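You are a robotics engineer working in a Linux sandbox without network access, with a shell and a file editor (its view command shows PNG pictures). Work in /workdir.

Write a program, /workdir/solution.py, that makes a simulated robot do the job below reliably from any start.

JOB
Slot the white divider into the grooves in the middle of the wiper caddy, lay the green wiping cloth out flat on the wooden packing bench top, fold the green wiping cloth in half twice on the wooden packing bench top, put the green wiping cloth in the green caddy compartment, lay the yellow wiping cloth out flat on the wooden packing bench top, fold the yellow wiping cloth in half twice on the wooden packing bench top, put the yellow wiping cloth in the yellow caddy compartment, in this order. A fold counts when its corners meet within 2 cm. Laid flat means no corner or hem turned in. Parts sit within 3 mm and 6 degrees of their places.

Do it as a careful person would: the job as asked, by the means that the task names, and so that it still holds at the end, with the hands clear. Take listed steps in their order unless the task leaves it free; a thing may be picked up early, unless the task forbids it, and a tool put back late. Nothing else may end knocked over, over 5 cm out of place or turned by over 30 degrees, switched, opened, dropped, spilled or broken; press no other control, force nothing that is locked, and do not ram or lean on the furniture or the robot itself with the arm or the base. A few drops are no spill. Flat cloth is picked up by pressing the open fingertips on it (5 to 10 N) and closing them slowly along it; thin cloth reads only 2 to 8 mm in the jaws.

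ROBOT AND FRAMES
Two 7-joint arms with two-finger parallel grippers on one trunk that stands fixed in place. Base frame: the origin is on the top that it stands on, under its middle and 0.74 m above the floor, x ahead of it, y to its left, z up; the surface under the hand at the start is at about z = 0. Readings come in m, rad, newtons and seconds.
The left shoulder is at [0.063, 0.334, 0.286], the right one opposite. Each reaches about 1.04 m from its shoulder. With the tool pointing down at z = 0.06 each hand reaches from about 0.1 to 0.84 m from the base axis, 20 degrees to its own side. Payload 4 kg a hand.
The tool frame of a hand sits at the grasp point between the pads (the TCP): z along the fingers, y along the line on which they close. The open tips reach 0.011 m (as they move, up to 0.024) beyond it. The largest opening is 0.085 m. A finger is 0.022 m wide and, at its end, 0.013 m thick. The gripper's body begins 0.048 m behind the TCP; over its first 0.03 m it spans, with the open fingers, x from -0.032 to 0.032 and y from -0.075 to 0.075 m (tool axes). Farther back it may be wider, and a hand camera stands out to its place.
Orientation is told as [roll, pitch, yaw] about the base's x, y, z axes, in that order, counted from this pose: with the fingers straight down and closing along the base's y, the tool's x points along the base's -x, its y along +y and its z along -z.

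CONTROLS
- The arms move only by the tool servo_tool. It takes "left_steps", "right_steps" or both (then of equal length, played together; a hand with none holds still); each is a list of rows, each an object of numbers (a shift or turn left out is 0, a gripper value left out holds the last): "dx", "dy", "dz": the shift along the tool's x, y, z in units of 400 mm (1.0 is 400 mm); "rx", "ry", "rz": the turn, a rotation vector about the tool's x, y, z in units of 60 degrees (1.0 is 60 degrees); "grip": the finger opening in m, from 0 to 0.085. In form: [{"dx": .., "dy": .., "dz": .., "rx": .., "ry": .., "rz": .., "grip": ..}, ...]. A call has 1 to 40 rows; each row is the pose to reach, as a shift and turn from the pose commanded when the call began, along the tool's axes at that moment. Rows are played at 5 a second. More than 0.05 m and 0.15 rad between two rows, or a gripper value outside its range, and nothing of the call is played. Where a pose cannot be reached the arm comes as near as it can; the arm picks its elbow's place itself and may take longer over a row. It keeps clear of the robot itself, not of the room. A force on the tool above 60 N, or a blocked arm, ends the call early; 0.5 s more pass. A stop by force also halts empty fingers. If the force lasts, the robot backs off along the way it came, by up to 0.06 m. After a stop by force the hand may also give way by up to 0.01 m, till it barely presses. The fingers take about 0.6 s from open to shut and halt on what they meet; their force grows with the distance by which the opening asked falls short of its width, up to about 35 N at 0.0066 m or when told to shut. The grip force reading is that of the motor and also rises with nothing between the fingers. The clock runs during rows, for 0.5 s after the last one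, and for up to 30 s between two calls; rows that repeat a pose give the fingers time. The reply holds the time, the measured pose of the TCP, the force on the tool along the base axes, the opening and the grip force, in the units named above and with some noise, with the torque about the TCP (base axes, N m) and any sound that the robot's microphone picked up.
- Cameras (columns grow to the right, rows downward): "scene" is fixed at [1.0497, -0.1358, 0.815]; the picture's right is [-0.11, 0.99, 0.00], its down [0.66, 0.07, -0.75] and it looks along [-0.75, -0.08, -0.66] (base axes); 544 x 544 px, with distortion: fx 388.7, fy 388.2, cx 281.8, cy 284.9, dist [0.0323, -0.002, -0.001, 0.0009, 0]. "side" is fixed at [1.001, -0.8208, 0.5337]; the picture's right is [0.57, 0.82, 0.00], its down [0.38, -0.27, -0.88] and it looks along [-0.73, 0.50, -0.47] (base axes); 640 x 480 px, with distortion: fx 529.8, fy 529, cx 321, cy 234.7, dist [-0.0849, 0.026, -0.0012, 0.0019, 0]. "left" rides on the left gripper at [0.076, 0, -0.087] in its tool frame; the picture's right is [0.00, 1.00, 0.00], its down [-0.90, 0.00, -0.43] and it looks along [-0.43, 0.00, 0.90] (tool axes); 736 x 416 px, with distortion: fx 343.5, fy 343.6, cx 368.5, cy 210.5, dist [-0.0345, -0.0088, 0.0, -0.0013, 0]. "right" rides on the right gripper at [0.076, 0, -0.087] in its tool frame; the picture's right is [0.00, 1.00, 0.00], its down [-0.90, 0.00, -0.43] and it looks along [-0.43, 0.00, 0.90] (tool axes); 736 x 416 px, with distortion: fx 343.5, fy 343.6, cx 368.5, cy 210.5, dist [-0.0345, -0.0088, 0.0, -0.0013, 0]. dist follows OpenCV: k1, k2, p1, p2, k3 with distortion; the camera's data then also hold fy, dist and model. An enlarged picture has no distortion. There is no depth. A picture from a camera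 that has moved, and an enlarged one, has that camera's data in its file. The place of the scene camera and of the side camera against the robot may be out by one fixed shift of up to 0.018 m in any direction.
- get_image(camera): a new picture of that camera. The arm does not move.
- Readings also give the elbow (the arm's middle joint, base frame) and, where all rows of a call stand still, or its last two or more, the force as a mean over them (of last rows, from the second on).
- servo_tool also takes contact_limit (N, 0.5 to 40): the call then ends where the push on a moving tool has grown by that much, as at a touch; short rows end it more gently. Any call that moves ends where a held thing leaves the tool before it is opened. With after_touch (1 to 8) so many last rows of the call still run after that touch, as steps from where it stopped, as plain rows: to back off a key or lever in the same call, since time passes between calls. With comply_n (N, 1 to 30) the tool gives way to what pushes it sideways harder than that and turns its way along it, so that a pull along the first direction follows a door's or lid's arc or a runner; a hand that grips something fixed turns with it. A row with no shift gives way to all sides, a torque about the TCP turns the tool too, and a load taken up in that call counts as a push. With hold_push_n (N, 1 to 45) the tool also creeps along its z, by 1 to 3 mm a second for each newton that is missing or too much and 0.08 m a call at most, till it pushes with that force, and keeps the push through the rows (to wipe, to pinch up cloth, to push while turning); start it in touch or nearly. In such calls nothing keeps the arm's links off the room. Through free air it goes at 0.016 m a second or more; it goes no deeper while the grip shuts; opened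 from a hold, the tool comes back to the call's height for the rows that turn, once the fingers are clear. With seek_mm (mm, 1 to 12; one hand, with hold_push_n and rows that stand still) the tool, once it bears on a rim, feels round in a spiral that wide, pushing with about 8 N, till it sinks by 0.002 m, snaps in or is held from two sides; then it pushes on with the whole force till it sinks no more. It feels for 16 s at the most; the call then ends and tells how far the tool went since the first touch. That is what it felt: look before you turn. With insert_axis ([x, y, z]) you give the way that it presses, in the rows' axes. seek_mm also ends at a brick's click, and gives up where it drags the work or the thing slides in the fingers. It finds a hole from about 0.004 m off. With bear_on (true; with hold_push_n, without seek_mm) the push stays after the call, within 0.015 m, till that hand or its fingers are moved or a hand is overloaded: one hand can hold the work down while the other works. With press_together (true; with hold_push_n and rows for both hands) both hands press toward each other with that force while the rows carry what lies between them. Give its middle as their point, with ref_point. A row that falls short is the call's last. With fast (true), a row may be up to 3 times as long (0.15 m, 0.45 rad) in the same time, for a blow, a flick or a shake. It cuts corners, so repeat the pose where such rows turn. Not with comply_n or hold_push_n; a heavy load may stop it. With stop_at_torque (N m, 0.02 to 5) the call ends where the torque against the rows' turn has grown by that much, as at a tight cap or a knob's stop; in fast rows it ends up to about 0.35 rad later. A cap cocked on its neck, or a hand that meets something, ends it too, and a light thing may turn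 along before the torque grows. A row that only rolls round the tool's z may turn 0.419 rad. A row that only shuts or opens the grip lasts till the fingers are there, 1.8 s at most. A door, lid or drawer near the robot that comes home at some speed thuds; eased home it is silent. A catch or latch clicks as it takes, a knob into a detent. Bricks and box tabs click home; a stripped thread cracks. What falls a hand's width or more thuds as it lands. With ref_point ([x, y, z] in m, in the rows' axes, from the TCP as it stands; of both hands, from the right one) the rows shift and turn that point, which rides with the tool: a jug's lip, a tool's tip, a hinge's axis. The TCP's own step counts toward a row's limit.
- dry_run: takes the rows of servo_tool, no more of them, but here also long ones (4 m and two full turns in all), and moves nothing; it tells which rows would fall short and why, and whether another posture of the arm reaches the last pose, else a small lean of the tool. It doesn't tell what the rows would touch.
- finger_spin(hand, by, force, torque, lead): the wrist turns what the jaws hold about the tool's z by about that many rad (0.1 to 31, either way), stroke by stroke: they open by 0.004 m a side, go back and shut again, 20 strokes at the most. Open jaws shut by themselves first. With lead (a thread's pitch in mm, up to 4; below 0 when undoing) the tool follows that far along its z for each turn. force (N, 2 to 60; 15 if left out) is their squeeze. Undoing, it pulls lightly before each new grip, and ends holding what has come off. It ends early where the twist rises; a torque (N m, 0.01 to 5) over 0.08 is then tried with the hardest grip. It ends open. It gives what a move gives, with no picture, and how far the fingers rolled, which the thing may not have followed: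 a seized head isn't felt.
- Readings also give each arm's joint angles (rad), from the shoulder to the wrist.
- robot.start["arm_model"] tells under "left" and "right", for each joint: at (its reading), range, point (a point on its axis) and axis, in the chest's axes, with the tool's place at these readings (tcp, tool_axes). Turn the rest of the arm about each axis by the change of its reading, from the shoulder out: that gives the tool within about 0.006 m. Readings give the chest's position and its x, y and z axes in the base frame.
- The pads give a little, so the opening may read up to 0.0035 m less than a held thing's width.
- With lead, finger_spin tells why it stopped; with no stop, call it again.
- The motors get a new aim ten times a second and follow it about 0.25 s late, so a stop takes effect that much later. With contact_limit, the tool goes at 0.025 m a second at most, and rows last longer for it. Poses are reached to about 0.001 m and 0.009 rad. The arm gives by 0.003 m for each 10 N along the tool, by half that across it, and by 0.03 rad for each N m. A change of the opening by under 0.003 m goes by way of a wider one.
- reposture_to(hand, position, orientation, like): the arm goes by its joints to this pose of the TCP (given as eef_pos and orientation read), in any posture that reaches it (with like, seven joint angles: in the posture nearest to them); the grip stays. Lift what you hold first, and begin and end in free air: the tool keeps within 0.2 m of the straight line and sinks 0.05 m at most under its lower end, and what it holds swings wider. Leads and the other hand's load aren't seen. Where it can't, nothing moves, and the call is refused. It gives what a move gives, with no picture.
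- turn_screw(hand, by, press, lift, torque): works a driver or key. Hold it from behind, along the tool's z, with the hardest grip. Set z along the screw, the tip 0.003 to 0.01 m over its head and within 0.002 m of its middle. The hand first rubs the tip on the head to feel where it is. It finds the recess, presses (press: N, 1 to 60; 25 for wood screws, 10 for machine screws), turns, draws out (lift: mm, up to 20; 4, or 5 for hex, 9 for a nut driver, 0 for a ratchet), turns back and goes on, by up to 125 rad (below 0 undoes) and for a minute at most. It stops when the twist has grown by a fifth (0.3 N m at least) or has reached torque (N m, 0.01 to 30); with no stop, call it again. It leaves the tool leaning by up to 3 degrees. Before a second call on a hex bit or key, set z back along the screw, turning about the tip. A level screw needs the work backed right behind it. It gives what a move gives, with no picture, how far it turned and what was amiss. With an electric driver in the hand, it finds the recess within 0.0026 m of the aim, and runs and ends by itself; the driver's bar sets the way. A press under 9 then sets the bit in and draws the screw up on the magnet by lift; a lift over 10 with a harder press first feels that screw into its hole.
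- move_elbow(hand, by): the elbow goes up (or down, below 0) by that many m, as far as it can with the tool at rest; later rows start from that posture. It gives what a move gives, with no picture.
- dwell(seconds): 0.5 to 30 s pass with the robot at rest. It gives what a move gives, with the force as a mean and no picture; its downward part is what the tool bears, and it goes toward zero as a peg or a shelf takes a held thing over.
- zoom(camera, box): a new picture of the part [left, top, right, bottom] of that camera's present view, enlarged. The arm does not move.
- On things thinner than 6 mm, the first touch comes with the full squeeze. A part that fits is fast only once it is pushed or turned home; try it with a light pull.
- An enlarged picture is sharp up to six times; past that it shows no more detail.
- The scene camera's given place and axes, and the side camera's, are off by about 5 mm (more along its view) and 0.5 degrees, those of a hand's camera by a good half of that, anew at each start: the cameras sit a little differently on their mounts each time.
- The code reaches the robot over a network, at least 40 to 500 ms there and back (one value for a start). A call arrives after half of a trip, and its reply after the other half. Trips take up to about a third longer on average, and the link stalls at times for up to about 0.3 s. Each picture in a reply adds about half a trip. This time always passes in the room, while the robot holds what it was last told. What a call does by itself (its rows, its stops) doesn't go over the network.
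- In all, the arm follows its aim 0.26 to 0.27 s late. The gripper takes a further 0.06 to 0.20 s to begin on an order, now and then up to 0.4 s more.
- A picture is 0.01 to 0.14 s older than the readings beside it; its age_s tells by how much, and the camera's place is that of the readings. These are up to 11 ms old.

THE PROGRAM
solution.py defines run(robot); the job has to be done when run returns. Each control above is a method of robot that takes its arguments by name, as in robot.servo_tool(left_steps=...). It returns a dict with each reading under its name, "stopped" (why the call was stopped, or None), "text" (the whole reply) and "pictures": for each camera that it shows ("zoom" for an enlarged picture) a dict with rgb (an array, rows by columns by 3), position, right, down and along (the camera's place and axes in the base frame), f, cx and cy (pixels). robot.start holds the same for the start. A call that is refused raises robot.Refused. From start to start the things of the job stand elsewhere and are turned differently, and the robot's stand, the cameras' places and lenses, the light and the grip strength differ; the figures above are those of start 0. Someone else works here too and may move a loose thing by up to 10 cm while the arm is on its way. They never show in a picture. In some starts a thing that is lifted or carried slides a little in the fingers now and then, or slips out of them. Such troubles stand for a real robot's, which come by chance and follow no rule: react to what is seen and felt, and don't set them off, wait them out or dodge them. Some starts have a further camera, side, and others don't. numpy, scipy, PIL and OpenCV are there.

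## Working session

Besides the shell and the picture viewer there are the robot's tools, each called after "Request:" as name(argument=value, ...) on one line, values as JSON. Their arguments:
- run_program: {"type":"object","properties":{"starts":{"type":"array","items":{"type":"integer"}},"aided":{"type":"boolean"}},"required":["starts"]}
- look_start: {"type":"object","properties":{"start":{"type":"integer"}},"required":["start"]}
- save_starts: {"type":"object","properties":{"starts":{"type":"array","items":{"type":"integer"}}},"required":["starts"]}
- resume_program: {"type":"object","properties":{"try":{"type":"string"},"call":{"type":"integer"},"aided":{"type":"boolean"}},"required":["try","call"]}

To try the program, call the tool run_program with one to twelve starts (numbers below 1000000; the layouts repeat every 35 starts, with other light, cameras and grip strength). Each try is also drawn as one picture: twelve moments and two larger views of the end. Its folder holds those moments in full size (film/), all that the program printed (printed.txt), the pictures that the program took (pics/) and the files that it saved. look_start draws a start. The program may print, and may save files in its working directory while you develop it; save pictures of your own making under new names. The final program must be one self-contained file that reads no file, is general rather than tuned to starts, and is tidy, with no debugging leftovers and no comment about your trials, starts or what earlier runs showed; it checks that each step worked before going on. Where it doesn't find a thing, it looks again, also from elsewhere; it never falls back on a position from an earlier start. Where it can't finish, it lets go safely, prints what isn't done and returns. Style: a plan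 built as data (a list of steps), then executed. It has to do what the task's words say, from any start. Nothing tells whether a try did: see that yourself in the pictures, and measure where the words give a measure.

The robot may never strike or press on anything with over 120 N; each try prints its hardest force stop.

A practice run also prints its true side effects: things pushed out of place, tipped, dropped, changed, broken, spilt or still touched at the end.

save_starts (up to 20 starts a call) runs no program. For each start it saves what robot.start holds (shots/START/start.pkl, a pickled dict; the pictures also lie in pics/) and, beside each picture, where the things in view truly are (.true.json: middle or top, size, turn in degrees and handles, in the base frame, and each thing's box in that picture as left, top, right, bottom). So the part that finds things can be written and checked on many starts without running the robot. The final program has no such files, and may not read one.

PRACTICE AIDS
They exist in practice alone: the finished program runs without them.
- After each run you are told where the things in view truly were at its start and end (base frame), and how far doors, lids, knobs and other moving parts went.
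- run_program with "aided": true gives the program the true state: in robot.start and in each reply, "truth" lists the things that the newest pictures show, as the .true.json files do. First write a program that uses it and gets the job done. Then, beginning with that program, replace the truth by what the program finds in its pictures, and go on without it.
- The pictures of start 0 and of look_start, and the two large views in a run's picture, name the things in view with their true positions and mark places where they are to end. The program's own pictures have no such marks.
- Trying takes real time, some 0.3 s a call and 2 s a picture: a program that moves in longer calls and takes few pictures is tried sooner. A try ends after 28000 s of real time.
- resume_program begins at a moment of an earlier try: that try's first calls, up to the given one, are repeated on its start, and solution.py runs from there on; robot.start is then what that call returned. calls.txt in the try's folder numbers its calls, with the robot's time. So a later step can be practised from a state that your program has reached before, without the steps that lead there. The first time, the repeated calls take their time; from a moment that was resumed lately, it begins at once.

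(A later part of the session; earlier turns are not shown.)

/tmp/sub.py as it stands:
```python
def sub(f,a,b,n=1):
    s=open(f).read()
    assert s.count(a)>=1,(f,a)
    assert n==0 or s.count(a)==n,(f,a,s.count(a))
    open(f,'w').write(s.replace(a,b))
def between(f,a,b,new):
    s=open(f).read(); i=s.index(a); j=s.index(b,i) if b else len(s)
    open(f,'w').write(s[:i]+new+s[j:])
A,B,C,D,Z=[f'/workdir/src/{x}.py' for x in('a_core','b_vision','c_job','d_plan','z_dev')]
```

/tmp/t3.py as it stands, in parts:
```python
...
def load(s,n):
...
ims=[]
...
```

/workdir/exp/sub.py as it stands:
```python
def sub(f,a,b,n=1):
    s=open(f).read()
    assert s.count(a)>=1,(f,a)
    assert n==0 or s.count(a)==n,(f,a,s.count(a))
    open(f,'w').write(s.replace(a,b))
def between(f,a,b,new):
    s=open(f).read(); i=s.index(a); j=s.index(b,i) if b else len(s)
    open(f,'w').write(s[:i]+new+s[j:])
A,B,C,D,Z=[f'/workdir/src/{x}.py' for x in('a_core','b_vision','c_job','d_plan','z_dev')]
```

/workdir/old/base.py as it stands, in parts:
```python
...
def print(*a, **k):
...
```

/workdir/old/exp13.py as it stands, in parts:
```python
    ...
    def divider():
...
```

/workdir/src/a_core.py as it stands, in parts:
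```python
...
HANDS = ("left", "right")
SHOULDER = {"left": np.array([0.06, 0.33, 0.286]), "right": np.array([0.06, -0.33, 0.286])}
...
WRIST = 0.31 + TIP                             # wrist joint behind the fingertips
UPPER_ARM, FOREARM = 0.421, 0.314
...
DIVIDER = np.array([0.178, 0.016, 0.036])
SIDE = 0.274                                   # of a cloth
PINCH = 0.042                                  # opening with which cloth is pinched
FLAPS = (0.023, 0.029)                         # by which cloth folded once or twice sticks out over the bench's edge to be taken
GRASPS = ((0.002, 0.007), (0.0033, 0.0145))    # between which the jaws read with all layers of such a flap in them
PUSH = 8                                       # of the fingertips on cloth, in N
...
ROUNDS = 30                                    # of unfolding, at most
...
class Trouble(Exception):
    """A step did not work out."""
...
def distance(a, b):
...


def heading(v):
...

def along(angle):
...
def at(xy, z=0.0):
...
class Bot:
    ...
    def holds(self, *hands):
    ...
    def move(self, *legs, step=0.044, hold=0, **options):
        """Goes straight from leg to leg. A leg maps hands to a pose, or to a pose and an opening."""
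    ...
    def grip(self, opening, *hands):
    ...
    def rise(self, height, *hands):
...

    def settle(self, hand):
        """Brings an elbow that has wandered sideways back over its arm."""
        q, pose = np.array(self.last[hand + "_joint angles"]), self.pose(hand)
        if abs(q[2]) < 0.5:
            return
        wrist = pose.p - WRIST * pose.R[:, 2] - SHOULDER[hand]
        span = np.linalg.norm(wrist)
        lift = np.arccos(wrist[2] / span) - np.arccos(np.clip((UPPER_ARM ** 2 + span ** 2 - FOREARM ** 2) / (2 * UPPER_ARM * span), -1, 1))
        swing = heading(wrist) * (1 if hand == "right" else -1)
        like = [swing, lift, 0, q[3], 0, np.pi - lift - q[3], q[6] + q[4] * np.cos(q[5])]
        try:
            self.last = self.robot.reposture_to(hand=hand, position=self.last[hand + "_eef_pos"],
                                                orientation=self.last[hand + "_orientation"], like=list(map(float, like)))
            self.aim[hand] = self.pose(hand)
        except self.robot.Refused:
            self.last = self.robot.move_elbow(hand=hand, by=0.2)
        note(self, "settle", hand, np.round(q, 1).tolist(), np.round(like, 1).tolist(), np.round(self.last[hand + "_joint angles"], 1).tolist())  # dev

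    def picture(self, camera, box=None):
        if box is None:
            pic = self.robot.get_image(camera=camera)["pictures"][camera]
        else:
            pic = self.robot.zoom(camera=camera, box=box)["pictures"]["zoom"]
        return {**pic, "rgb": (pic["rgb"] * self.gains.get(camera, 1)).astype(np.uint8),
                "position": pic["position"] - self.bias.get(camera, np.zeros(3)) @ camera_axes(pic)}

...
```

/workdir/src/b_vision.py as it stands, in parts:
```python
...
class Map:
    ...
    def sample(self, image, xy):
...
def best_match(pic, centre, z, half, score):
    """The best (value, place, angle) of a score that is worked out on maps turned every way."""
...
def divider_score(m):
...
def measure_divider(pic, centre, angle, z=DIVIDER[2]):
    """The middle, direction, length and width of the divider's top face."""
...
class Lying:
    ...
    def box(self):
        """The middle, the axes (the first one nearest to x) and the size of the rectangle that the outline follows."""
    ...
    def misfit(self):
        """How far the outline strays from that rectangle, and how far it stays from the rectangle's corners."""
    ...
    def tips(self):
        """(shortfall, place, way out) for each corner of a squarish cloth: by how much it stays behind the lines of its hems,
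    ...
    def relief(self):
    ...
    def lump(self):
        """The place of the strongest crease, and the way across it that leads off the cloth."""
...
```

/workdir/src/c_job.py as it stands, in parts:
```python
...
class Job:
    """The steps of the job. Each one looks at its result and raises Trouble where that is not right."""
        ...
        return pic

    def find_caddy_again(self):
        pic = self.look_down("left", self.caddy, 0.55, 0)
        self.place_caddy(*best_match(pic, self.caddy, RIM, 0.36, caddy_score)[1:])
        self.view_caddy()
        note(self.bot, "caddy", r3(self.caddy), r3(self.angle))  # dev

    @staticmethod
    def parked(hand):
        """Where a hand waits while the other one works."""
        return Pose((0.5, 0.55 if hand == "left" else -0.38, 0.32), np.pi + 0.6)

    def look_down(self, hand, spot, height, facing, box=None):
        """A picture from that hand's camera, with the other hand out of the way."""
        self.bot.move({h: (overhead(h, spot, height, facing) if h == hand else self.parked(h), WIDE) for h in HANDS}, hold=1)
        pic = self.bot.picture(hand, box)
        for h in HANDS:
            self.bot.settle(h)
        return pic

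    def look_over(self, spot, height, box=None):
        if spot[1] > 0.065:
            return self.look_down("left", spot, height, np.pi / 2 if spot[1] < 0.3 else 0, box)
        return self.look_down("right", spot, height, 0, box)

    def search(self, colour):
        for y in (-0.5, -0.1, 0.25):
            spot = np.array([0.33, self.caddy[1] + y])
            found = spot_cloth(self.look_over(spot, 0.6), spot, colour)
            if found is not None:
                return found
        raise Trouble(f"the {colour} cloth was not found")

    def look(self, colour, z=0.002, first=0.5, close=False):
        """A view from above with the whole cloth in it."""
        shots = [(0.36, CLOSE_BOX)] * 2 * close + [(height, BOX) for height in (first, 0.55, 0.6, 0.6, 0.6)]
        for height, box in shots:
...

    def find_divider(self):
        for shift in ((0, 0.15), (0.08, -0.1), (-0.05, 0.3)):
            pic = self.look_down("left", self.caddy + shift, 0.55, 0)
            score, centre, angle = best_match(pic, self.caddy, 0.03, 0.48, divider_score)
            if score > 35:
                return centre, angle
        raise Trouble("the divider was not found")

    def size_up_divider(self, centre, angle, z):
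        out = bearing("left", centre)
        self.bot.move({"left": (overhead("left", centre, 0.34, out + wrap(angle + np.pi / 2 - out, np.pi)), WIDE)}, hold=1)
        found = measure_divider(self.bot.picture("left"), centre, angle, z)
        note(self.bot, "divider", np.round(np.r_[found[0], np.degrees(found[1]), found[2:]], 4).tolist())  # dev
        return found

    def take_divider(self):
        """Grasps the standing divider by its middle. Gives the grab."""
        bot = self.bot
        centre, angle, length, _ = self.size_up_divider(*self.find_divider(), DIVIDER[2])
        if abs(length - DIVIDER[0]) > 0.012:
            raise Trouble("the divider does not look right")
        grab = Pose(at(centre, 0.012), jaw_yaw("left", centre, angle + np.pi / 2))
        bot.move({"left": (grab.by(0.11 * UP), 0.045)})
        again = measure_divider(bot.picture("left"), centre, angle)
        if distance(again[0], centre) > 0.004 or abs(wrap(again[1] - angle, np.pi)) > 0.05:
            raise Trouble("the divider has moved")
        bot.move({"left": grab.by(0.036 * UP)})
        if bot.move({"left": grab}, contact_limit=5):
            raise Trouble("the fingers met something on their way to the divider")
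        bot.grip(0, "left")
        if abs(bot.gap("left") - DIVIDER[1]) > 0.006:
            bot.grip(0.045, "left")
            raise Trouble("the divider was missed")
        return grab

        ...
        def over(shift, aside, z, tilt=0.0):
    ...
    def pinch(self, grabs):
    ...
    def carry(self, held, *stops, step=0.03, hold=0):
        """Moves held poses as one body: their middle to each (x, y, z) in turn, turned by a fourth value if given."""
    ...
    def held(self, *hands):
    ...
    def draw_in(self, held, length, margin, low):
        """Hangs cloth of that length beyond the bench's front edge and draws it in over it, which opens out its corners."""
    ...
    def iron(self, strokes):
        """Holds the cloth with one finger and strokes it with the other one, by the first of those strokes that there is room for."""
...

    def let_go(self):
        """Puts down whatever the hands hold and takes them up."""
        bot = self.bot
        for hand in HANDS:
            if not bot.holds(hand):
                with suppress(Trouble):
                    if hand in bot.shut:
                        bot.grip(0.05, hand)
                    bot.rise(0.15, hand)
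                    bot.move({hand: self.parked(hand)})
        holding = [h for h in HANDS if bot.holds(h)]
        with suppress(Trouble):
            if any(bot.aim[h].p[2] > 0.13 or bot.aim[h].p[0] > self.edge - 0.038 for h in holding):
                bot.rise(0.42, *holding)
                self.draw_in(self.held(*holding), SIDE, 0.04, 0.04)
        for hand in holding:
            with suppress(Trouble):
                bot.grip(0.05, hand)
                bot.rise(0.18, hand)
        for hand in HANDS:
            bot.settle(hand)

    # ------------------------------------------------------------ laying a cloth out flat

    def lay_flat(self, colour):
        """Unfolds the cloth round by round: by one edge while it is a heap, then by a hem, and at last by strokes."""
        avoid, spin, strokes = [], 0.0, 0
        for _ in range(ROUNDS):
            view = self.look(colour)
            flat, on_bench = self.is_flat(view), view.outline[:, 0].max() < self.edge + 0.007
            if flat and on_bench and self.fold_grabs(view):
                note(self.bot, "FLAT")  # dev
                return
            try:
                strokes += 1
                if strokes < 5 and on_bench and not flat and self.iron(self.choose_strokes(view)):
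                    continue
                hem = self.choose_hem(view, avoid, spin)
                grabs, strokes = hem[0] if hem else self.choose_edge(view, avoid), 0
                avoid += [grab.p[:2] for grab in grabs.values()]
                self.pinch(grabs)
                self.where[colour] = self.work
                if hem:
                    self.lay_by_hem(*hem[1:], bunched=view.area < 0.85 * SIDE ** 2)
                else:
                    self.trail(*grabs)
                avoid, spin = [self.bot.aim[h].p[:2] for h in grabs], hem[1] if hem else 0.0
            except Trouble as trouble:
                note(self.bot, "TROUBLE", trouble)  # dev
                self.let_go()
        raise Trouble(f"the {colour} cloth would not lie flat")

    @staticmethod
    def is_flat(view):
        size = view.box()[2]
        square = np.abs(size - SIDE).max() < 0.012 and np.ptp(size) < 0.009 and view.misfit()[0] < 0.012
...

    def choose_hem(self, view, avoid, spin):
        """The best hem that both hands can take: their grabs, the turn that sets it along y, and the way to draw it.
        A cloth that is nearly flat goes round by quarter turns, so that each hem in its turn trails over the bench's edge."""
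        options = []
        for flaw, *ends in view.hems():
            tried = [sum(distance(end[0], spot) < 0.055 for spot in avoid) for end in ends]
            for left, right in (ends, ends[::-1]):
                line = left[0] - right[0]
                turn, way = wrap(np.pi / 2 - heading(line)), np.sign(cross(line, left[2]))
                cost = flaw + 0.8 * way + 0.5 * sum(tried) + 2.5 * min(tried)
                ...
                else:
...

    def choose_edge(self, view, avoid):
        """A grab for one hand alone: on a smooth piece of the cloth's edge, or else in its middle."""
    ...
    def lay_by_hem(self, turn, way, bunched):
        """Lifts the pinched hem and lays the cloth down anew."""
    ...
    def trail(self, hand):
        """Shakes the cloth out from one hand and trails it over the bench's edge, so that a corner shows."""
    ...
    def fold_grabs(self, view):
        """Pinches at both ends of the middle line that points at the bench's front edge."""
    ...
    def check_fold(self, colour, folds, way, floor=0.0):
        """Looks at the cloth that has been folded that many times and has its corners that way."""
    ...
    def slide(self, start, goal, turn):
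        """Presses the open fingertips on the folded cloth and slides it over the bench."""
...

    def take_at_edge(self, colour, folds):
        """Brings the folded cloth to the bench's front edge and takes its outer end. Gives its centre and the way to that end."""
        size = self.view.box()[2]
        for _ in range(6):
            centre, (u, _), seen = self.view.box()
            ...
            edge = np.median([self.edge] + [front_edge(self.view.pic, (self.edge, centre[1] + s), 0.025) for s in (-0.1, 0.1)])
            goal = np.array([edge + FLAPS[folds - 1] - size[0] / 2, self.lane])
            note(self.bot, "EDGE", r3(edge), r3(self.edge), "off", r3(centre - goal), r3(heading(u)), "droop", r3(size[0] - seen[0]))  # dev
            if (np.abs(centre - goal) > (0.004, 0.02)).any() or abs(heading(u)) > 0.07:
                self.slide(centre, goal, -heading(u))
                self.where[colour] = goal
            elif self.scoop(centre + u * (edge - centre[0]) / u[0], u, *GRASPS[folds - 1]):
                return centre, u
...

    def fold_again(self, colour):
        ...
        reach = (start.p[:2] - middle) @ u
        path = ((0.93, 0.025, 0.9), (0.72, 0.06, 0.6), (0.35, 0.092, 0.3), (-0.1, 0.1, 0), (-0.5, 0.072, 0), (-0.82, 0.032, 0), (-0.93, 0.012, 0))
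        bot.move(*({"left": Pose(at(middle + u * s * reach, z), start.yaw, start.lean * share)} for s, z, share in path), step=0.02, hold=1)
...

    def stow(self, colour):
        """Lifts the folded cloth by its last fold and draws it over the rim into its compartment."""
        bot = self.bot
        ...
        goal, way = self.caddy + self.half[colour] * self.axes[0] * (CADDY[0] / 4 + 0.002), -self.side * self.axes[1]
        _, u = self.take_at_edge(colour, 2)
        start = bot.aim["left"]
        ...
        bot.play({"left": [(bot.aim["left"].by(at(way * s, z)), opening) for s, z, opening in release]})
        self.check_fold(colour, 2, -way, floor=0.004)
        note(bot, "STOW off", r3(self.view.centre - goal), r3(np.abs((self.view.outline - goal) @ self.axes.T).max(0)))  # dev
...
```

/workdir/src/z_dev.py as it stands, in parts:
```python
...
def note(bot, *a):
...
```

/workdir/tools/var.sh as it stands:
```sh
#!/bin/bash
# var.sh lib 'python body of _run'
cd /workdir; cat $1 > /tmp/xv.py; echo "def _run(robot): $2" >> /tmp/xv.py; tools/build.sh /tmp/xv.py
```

View /workdir/view/a.png

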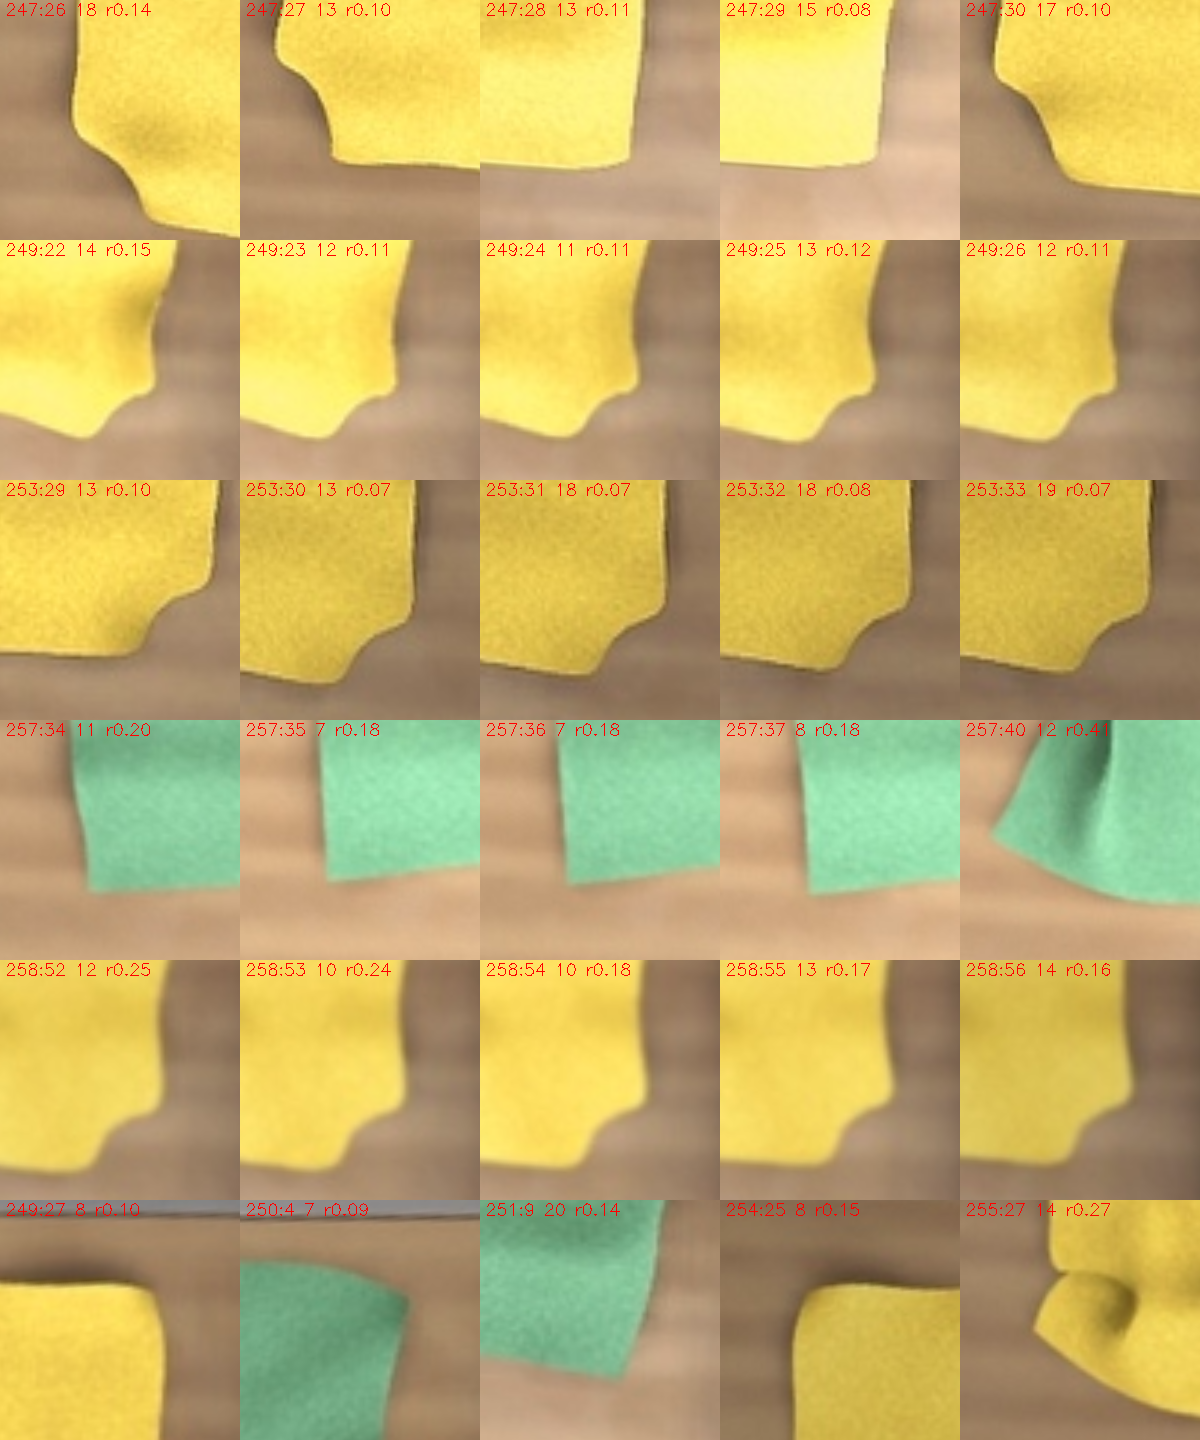

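```bash
cd /workdir; cp -r src old/src_0600; cat > /tmp/e3.py <<'E'
exec(open('/tmp/sub.py').read())
between(A,'    def settle(self','    def picture(self','''    def settle(self, hand):
        """Brings an elbow that has wandered sideways or behind the shoulder back over its arm."""
        for attempt in range(4):
            q, pose = np.array(self.last[hand + "_joint angles"]), self.pose(hand)
            wrist = pose.p - WRIST * pose.R[:, 2] - SHOULDER[hand]
            span = np.linalg.norm(wrist)
            lift = np.arccos(wrist[2] / span) - np.arccos(np.clip((UPPER_ARM ** 2 + span ** 2 - FOREARM ** 2) / (2 * UPPER_ARM * span), -1, 1))
            swing = heading(wrist) * (1 if hand == "right" else -1)
            if (abs(q[2]) < 0.5 or attempt) and q[1] > lift - 0.4 and abs(q[0] - swing) < 1.4:
                return
            like = [swing, lift, 0, q[3], 0, np.pi - lift - q[3], q[6] + q[4] * np.cos(q[5])]
            with suppress(self.robot.Refused):
                if attempt % 2:
                    self.last = self.robot.move_elbow(hand=hand, by=0.2)
                else:
                    self.last = self.robot.reposture_to(hand=hand, position=self.last[hand + "_eef_pos"],
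                                                        orientation=self.last[hand + "_orientation"], like=list(map(float, like)))
            self.aim[hand] = self.pose(hand)
            note(self, "settle", attempt, hand, np.round(q, 1).tolist(), np.round(like, 1).tolist(), np.round(self.last[hand + "_joint angles"], 1).tolist())  # dev

''')
between(C,'    def let_go(self','    # ------------------------------------------------------------ laying','''    def let_go(self):
        """Puts down on the bench whatever the hands hold, and takes them up."""
        bot = self.bot
        for attempt in range(3):
            holding = [h for h in HANDS if bot.holds(h)]
            for hand in HANDS:
                with suppress(Trouble):
                    if hand not in holding:
                        if hand in bot.shut:
                            bot.grip(0.05, hand)
                        bot.rise(0.15, hand)
                        bot.move({hand: self.parked(hand)})
                    elif attempt:
                        bot.settle(hand)
            with suppress(Trouble):
                if any(bot.aim[h].p[2] > 0.13 or bot.aim[h].p[0] > self.edge - 0.038 for h in holding):
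                    bot.rise(0.42, *holding)
                    if attempt < 2:
                        self.draw_in(self.held(*holding), SIDE, 0.04, 0.04)
                    else:
                        self.carry(self.held(*holding), at(self.work, 0.3), at(self.work, 0.05))
                break
        for hand in holding:
            with suppress(Trouble):
                bot.grip(0.05, hand)
                bot.rise(0.18, hand)
        for hand in HANDS:
            bot.settle(hand)

''')
# divider candidates
between(C,'    def find_divider(self','    def size_up_divider','''    def find_divider(self):
        """The middle and direction of the divider. White things of another size are passed over."""
        others = []

        def score(m):
            return divider_score(m) * np.all([np.linalg.norm(m.xy - other, axis=-1) > 0.09 for other in others], 0)

        for shift in ((0, 0.15), (0.08, -0.1), (-0.05, 0.3)):
            pic = self.look_down("left", self.caddy + shift, 0.55, 0)
            for _ in range(3):
                value, centre, angle = best_match(pic, self.caddy, 0.03, 0.48, score)
                if value < 35:
                    break
                *found, length, width = self.size_up_divider(centre, angle)
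                if abs(length - DIVIDER[0]) < 0.012 and width < 2 * DIVIDER[1]:
                    return found
                others.append(centre)
        raise Trouble("the divider was not found")

''')
sub(C,'def size_up_divider(self, centre, angle, z):','def size_up_divider(self, centre, angle):')
sub(C,'measure_divider(self.bot.picture("left"), centre, angle, z)','measure_divider(self.bot.picture("left"), centre, angle)')
sub(C,'''        centre, angle, length, _ = self.size_up_divider(*self.find_divider(), DIVIDER[2])
        if abs(length - DIVIDER[0]) > 0.012:
            raise Trouble("the divider does not look right")
''','''        centre, angle = self.find_divider()
''')
# strokes: none twice, none on a tucked corner
between(C,'    def lay_flat(self','    @staticmethod\n    def is_flat','''    def lay_flat(self, colour):
        """Unfolds the cloth round by round: by one edge while it is a heap, then by a hem, and at last by strokes."""
        avoid, stroked, spin = [], [], 0.0
        for _ in range(ROUNDS):
            view = self.look(colour)
            flat, on_bench = self.is_flat(view), view.outline[:, 0].max() < self.edge + 0.007
            if flat and on_bench and self.fold_grabs(view):
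                note(self.bot, "FLAT")  # dev
                return
            try:
                strokes = [s for s in self.choose_strokes(view) if all(distance(s[0], other) > 0.022 for other in stroked)]
                if len(stroked) < 4 and on_bench and not flat and strokes:
                    stroked.append(strokes[0][0])
                    if self.iron(strokes):
                        continue
                hem = self.choose_hem(view, avoid, spin)
                grabs, stroked = hem[0] if hem else self.choose_edge(view, avoid), []
                avoid += [grab.p[:2] for grab in grabs.values()]
                self.pinch(grabs)
                self.where[colour] = self.work
                if hem:
                    self.lay_by_hem(*hem[1:], bunched=view.area < 0.85 * SIDE ** 2)
                else:
                    self.trail(*grabs)
                avoid, spin = [self.bot.aim[h].p[:2] for h in grabs], hem[1] if hem else 0.0
            except Trouble as trouble:
                note(self.bot, "TROUBLE", trouble)  # dev
                self.let_go()
        raise Trouble(f"the {colour} cloth would not lie flat")

''')
between(C,'    @staticmethod\n    def choose_strokes','    def choose_hem','''    @staticmethod
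    def choose_strokes(view):
        """Strokes that may take out a curled corner or a ridge: where the one finger holds, the other one's way,
        the first and the last opening, and the lean that keeps the weight on the holding finger."""
        if view.area < 0.88 * SIDE ** 2 or view.box()[2].min() < SIDE - 0.035 or view.misfit()[1] > 0.03:
            return []
        (missing, tip, out), (place, way), relief = view.tips()[0], view.lump(), view.relief()
        notched = view.bend[np.linalg.norm(view.outline - tip, axis=1) < 0.012].min() < -0.3
        if missing > 0.025 or (missing > 0.0065 and notched and (relief < 0.22 or distance(place, tip) > 0.035)):
            return []
        strokes = []
        if missing > 0.0065 and (relief < 0.3 or distance(place, tip) < 0.035):
            depth = 0.032 + (distance(place, tip) if relief >= 0.3 else 0.006)
            ways = [along(heading(out) + turn) for turn in (0, 0.45, -0.45)]
            strokes += [(tip - depth * u, u, 0.004, depth + beyond, 0.015) for beyond in (0.014, 0.002) for u in ways]
        if relief > 0.17:
            astride = view.map.sample(view.mask, [place + 0.022 * way])[0]
            back, first, lean = (0.014, 0.028, 0.0) if astride else (0.028, 0.004, 0.015)
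            strokes += [(place - back * way, way, first, last, lean) for last in (0.058, 0.046)]
        return strokes

''')
sub(C,'(-0.82, 0.032, 0), (-0.93, 0.012, 0))','(-0.85, 0.032, 0), (-0.97, 0.012, 0))')
# stow by the first fold
sub(A,'FLAPS = (0.023, 0.029) ','FLAPS = (0.023, 0.027) ')
sub(A,'(0.0033, 0.0145))    #','(0.0033, 0.02))      #')
sub(C,'''    def take_at_edge(self, colour, folds):
        """Brings the folded cloth to the bench's front edge and takes its outer end. Gives its centre and the way to that end."""
        size = self.view.box()[2]
''','''    def take_at_edge(self, colour, folds, turn=0.0):
        """Slides the folded cloth to the bench's front edge, turning it so far, and takes its outer end.
        Gives its centre and the way to that end."""
        size = self.view.box()[2]
''')
sub(C,'''or abs(heading(u)) > 0.07:
                self.slide(centre, goal, -heading(u))
                self.where[colour] = goal
''','''or abs(turn - heading(u)) > 0.07:
                self.slide(centre, goal, turn - heading(u))
                self.where[colour], size, turn = goal, size[::-1] if turn else size, 0.0
''')
sub(C,'goal = np.array([edge + FLAPS[folds - 1] - size[0] / 2, self.lane])','goal = np.array([edge + FLAPS[folds - 1] - size[1 if turn else 0] / 2, self.lane])')
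sub(C,'"""Lifts the folded cloth by its last fold and draws it over the rim into its compartment."""','"""Lifts the folded cloth by its first fold, where each layer is gripped, and draws it over the rim into its compartment."""')
sub(C,'_, u = self.take_at_edge(colour, 2)','_, u = self.take_at_edge(colour, 2, -np.pi / 2)')
sub(C,'self.check_fold(colour, 2, -way, floor=0.004)','self.check_fold(colour, 2, along(heading(way) + np.pi / 2), floor=0.004)')
E
python3 /tmp/e3.py; tools/var.sh /tmp/xi.py 'go(robot, -1)'; cat > /tmp/t7.py <<'E'
exec(open('/tmp/t3.py').read().split("ims=[]")[0])
for s,ns in [('247',[5,26,27,28,30,31,34,35]),('249',[22,23,26,27]),('253',[29,30,33]),('257',[33,34,35,36,40,41]),('258',[22,52,53,56]),('250',[4]),('251',[9,29]),('254',[25]),('255',[27]),('252',[6,7]),('256',[20,21,22])]:
  print(s,[(n,len(Job.choose_strokes(load(s,n)))) for n in ns])
import json
j=json.load(open('runs/113_start257/pics/017_left.json')); print(j.keys())
pic={k:(np.array(v) if isinstance(v,list) else v) for k,v in j.items()}; pic['rgb']=cv2.imread('runs/113_start257/pics/017_left.png')[...,::-1].copy()
others=[]
def score(m): return divider_score(m) * np.all([np.linalg.norm(m.xy - other, axis=-1) > 0.09 for other in others], 0)
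for _ in range(3):
    r=best_match(pic,(0.345,-0.085),0.03,0.48,score); print(r); others.append(r[1])
E
python3 /tmp/t7.py
```

```text
undefined set() set()
247 [(5, 2), (26, 0), (27, 6), (28, 6), (30, 0), (31, 8), (34, 8), (35, 2)]
249 [(22, 6), (23, 0), (26, 0), (27, 6)]
253 [(29, 0), (30, 0), (33, 0)]
257 [(33, 2), (34, 8), (35, 8), (36, 8), (40, 2), (41, 2)]
258 [(22, 8), (52, 0), (53, 0), (56, 0)]
250 [(4, 6)]
251 [(9, 6), (29, 2)]
254 [(25, 6)]
255 [(27, 8)]
252 [(6, 2), (7, 8)]
256 [(20, 2), (21, 6), (22, 0)]
dict_keys(['position', 'right', 'down', 'along', 'f', 'cx', 'cy', 'fy', 'dist', 'model', 'age_s'])
(115.9333267211914, array([0.46359155, 0.4172231 ]), np.float64(0.17453292519943295))
(114.0697021484375, array([0.25108573, 0.41896439]), np.float64(-0.17453292519943295))
(112.33332824707031, array([0.38830573, 0.13399227]), np.float64(0.5235987755982988))
```

Request:
resume_program(try="048_start8", call=43)

```text
start 8: the program ran to its end; ended at 259 s after 61 calls; force stops 0; side effects: none; picture: runs/114_start8/film.png
truly, at the start (base frame, m): white divider middle [0.415, 0.525, 0.018], turned 48.0 degrees; green wiping cloth middle [0.404, -0.317, 0.016]; wooden packing bench top top [0.17, 0.175, 0.0], turned -90.0 degrees; green caddy compartment top [0.44, 0.315, 0.004], turned 90.0 degrees; yellow wiping cloth middle [0.132, -0.185, 0.021]; yellow caddy compartment top [0.25, 0.315, 0.004], turned 90.0 degrees; wiper caddy middle [0.345, 0.315, 0.02], turned 90.0 degrees
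truly, at the end (base frame, m): white divider middle [0.415, 0.525, 0.018], turned 48.0 degrees; green wiping cloth middle [0.247, 0.317, 0.01]; wooden packing bench top top [0.17, 0.175, 0.0], turned -90.0 degrees; green caddy compartment top [0.44, 0.315, 0.004], turned 90.0 degrees; yellow wiping cloth middle [0.132, -0.185, 0.021]; yellow caddy compartment top [0.25, 0.315, 0.004], turned 90.0 degrees; wiper caddy middle [0.345, 0.315, 0.02], turned 90.0 degrees
```

```bash
cd /workdir; cat runs/114_start8/log.txt | tail -60; cat /tmp/x5.py; cat tools/build.sh; cat tools/show.sh
```

```text
[108] look 1 g area 0.964 at [0.401, 0.046] flaws [0.8, 1.7, 1.8, 2.3] hems [2.0] box [0.269, 0.273] misfit [0.017, 0.007] relief 0.25
[108] IRON right [-0.999, -0.039] 0.028 0.058
[115] spread [(-0.003, 6.5)]
[120] look 2 g area 0.940 at [0.373, 0.043] flaws [1.0, 1.5, 1.6, 2.1] hems [2.2] box [0.273, 0.268] misfit [0.017, 0.012] relief 0.28
[120] IRON right [-0.996, 0.085] 0.028 0.058
[126] spread [(-0.003, 3.6)]
[131] look 3 g area 0.991 at [0.347, 0.048] flaws [0.9, 1.3, 1.5, 1.8] hems [1.9] box [0.273, 0.272] misfit [0.003, 0.004] relief 0.07
[131] FLAT
[147] pinch [('l', [0.471, 0.056, 0.002], [0.005, 0.0], 0.0026), ('r', [0.225, 0.041, 0.002], [-0.002, 0.003], 0.0024)]
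[161] look 4 g area 0.512 at [0.426, 0.09] flaws [2.0, 2.1, 2.4, 4.9] hems [3.3] box [0.277, 0.138] misfit [0.009, 0.013] relief 0.12
[161] FOLD 1 extra [0.005, 0.002] overhang 0.004 gap 0.008 top 0.0 misfit [0.009, 0.013] relief 0.115
[161] EDGE 0.567 0.567 off [-0.026, 0.0] 0.006 droop 0.0
[173] look 5 g area 0.507 at [0.45, 0.09] flaws [1.9, 2.2, 2.3, 4.8] hems [3.3] box [0.275, 0.139] misfit [0.009, 0.013] relief 0.14
[173] EDGE 0.567 0.567 off [-0.001, -0.0] 0.0 droop 0.002
[184] scooped 0.0026 22.1 [-1.5, 0.2, 7.1] lean 0.54
[189] placed 0.0026 0.12 [0.45, 0.09] 0.0
[198] look 7 g area 0.261 at [0.371, 0.09] flaws [1.7, 2.0, 2.4, 4.2] hems [6.8] box [0.141, 0.138] misfit [0.004, 0.005] relief 0.34
[198] FOLD 2 extra [0.004, 0.002] overhang 0.006 gap 0.0 top 0.008 misfit [0.004, 0.005] relief 0.34
[214] settle 0 left [1.6, -0.7, 1.3, 2.1, 0.5, 1.2, 1.0] [-0.4, 0.1, 0.0, 2.1, 0.0, 1.0, 1.2] [-1.0, 0.1, -0.7, 2.1, -0.2, 1.1, 2.0]
[214] caddy [0.344, 0.315] -0.004
[214] EDGE 0.567 0.567 off [-0.154, -0.0] 0.03 droop 0.0
[235] look 9 g area 0.259 at [0.525, 0.089] flaws [1.9, 2.0, 2.1, 2.4] hems [6.2] box [0.138, 0.14] misfit [0.003, 0.004] relief 0.17
[235] EDGE 0.568 0.567 off [-0.001, -0.001] 0.015 droop 0.001
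[246] scooped 0.0037 22.5 [-1.1, 1.0, 4.0] lean 0.54
[256] inside 0.0033 21.0 [-0.3, 0.2, 1.2]
[259] look 12 g area 0.266 at [0.247, 0.321] flaws [1.2, 1.7, 1.7, 2.1] hems [5.6] box [0.142, 0.139] misfit [0.004, 0.003] relief 0.10
[259] FOLD 2 extra [0.006, 0.003] overhang 0.015 gap 0.0 top 0.004 misfit [0.004, 0.003] relief 0.096
[259] STOW off [-0.002, 0.005] [0.077, 0.075]
import time
_T0 = time.time()
_look = Job.look
def _limited(self, *a, **k):
    if time.time() - _T0 > LIMIT * 60: raise SystemError("dev time limit")
    return _look(self, *a, **k)
Job.look = _limited
LIMIT = 58
#!/bin/bash
# build.sh [extra.py]: dev build ; build.sh final: the tidy file
cd /workdir
if [ "$1" = final ]; then cat src/a_core.py src/b_vision.py src/c_job.py src/d_plan.py | grep -v '# dev$' > solution.py
else cat src/a_core.py src/b_vision.py src/c_job.py src/d_plan.py src/z_dev.py $1 > solution.py; fi
python3 -m py_compile solution.py && (python3 -m pyflakes solution.py 2>/dev/null; true)
python3 tools/names.py $([ "$1" = final ] && echo u)
#!/bin/bash
# usage: show.sh NNN [width] [cols] [starts regex] [tag regex]: montage of the v*.png of run NNN
cd /workdir
python3 - "$1" "${2:-200}" "${3:-8}" "${4:-.*}" "${5:-.*}" <<'PY'
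import sys,glob,re; sys.path.insert(0,'tools')
from mont import mont
F=[];Lb=[]
for d in sorted(glob.glob(f'runs/{sys.argv[1]}_start*'),key=lambda d:int(d.split('start')[1])):
    if not re.fullmatch(sys.argv[4],d.split('start')[1]): continue
    for f in sorted(glob.glob(d+'/v[0-9]*.png'),key=lambda f:int(f.split('/v')[-1].split('_')[0])):
        t=f.split('/')[-1][1:-4]
        if re.fullmatch(sys.argv[5],t.split('_')[1]) or re.fullmatch(sys.argv[5],t.split('_')[0]): F.append(f);Lb.append(d.split('start')[1]+':'+t)
mont(F,'view/a.png',int(sys.argv[3]),int(sys.argv[2]),Lb)
PY
```

```bash
cd /workdir; tools/show.sh 114 330 6; wc -l src/*
```

```text
  285 src/a_core.py
  372 src/b_vision.py
  621 src/c_job.py
   36 src/d_plan.py
   61 src/z_dev.py
 1375 total
```

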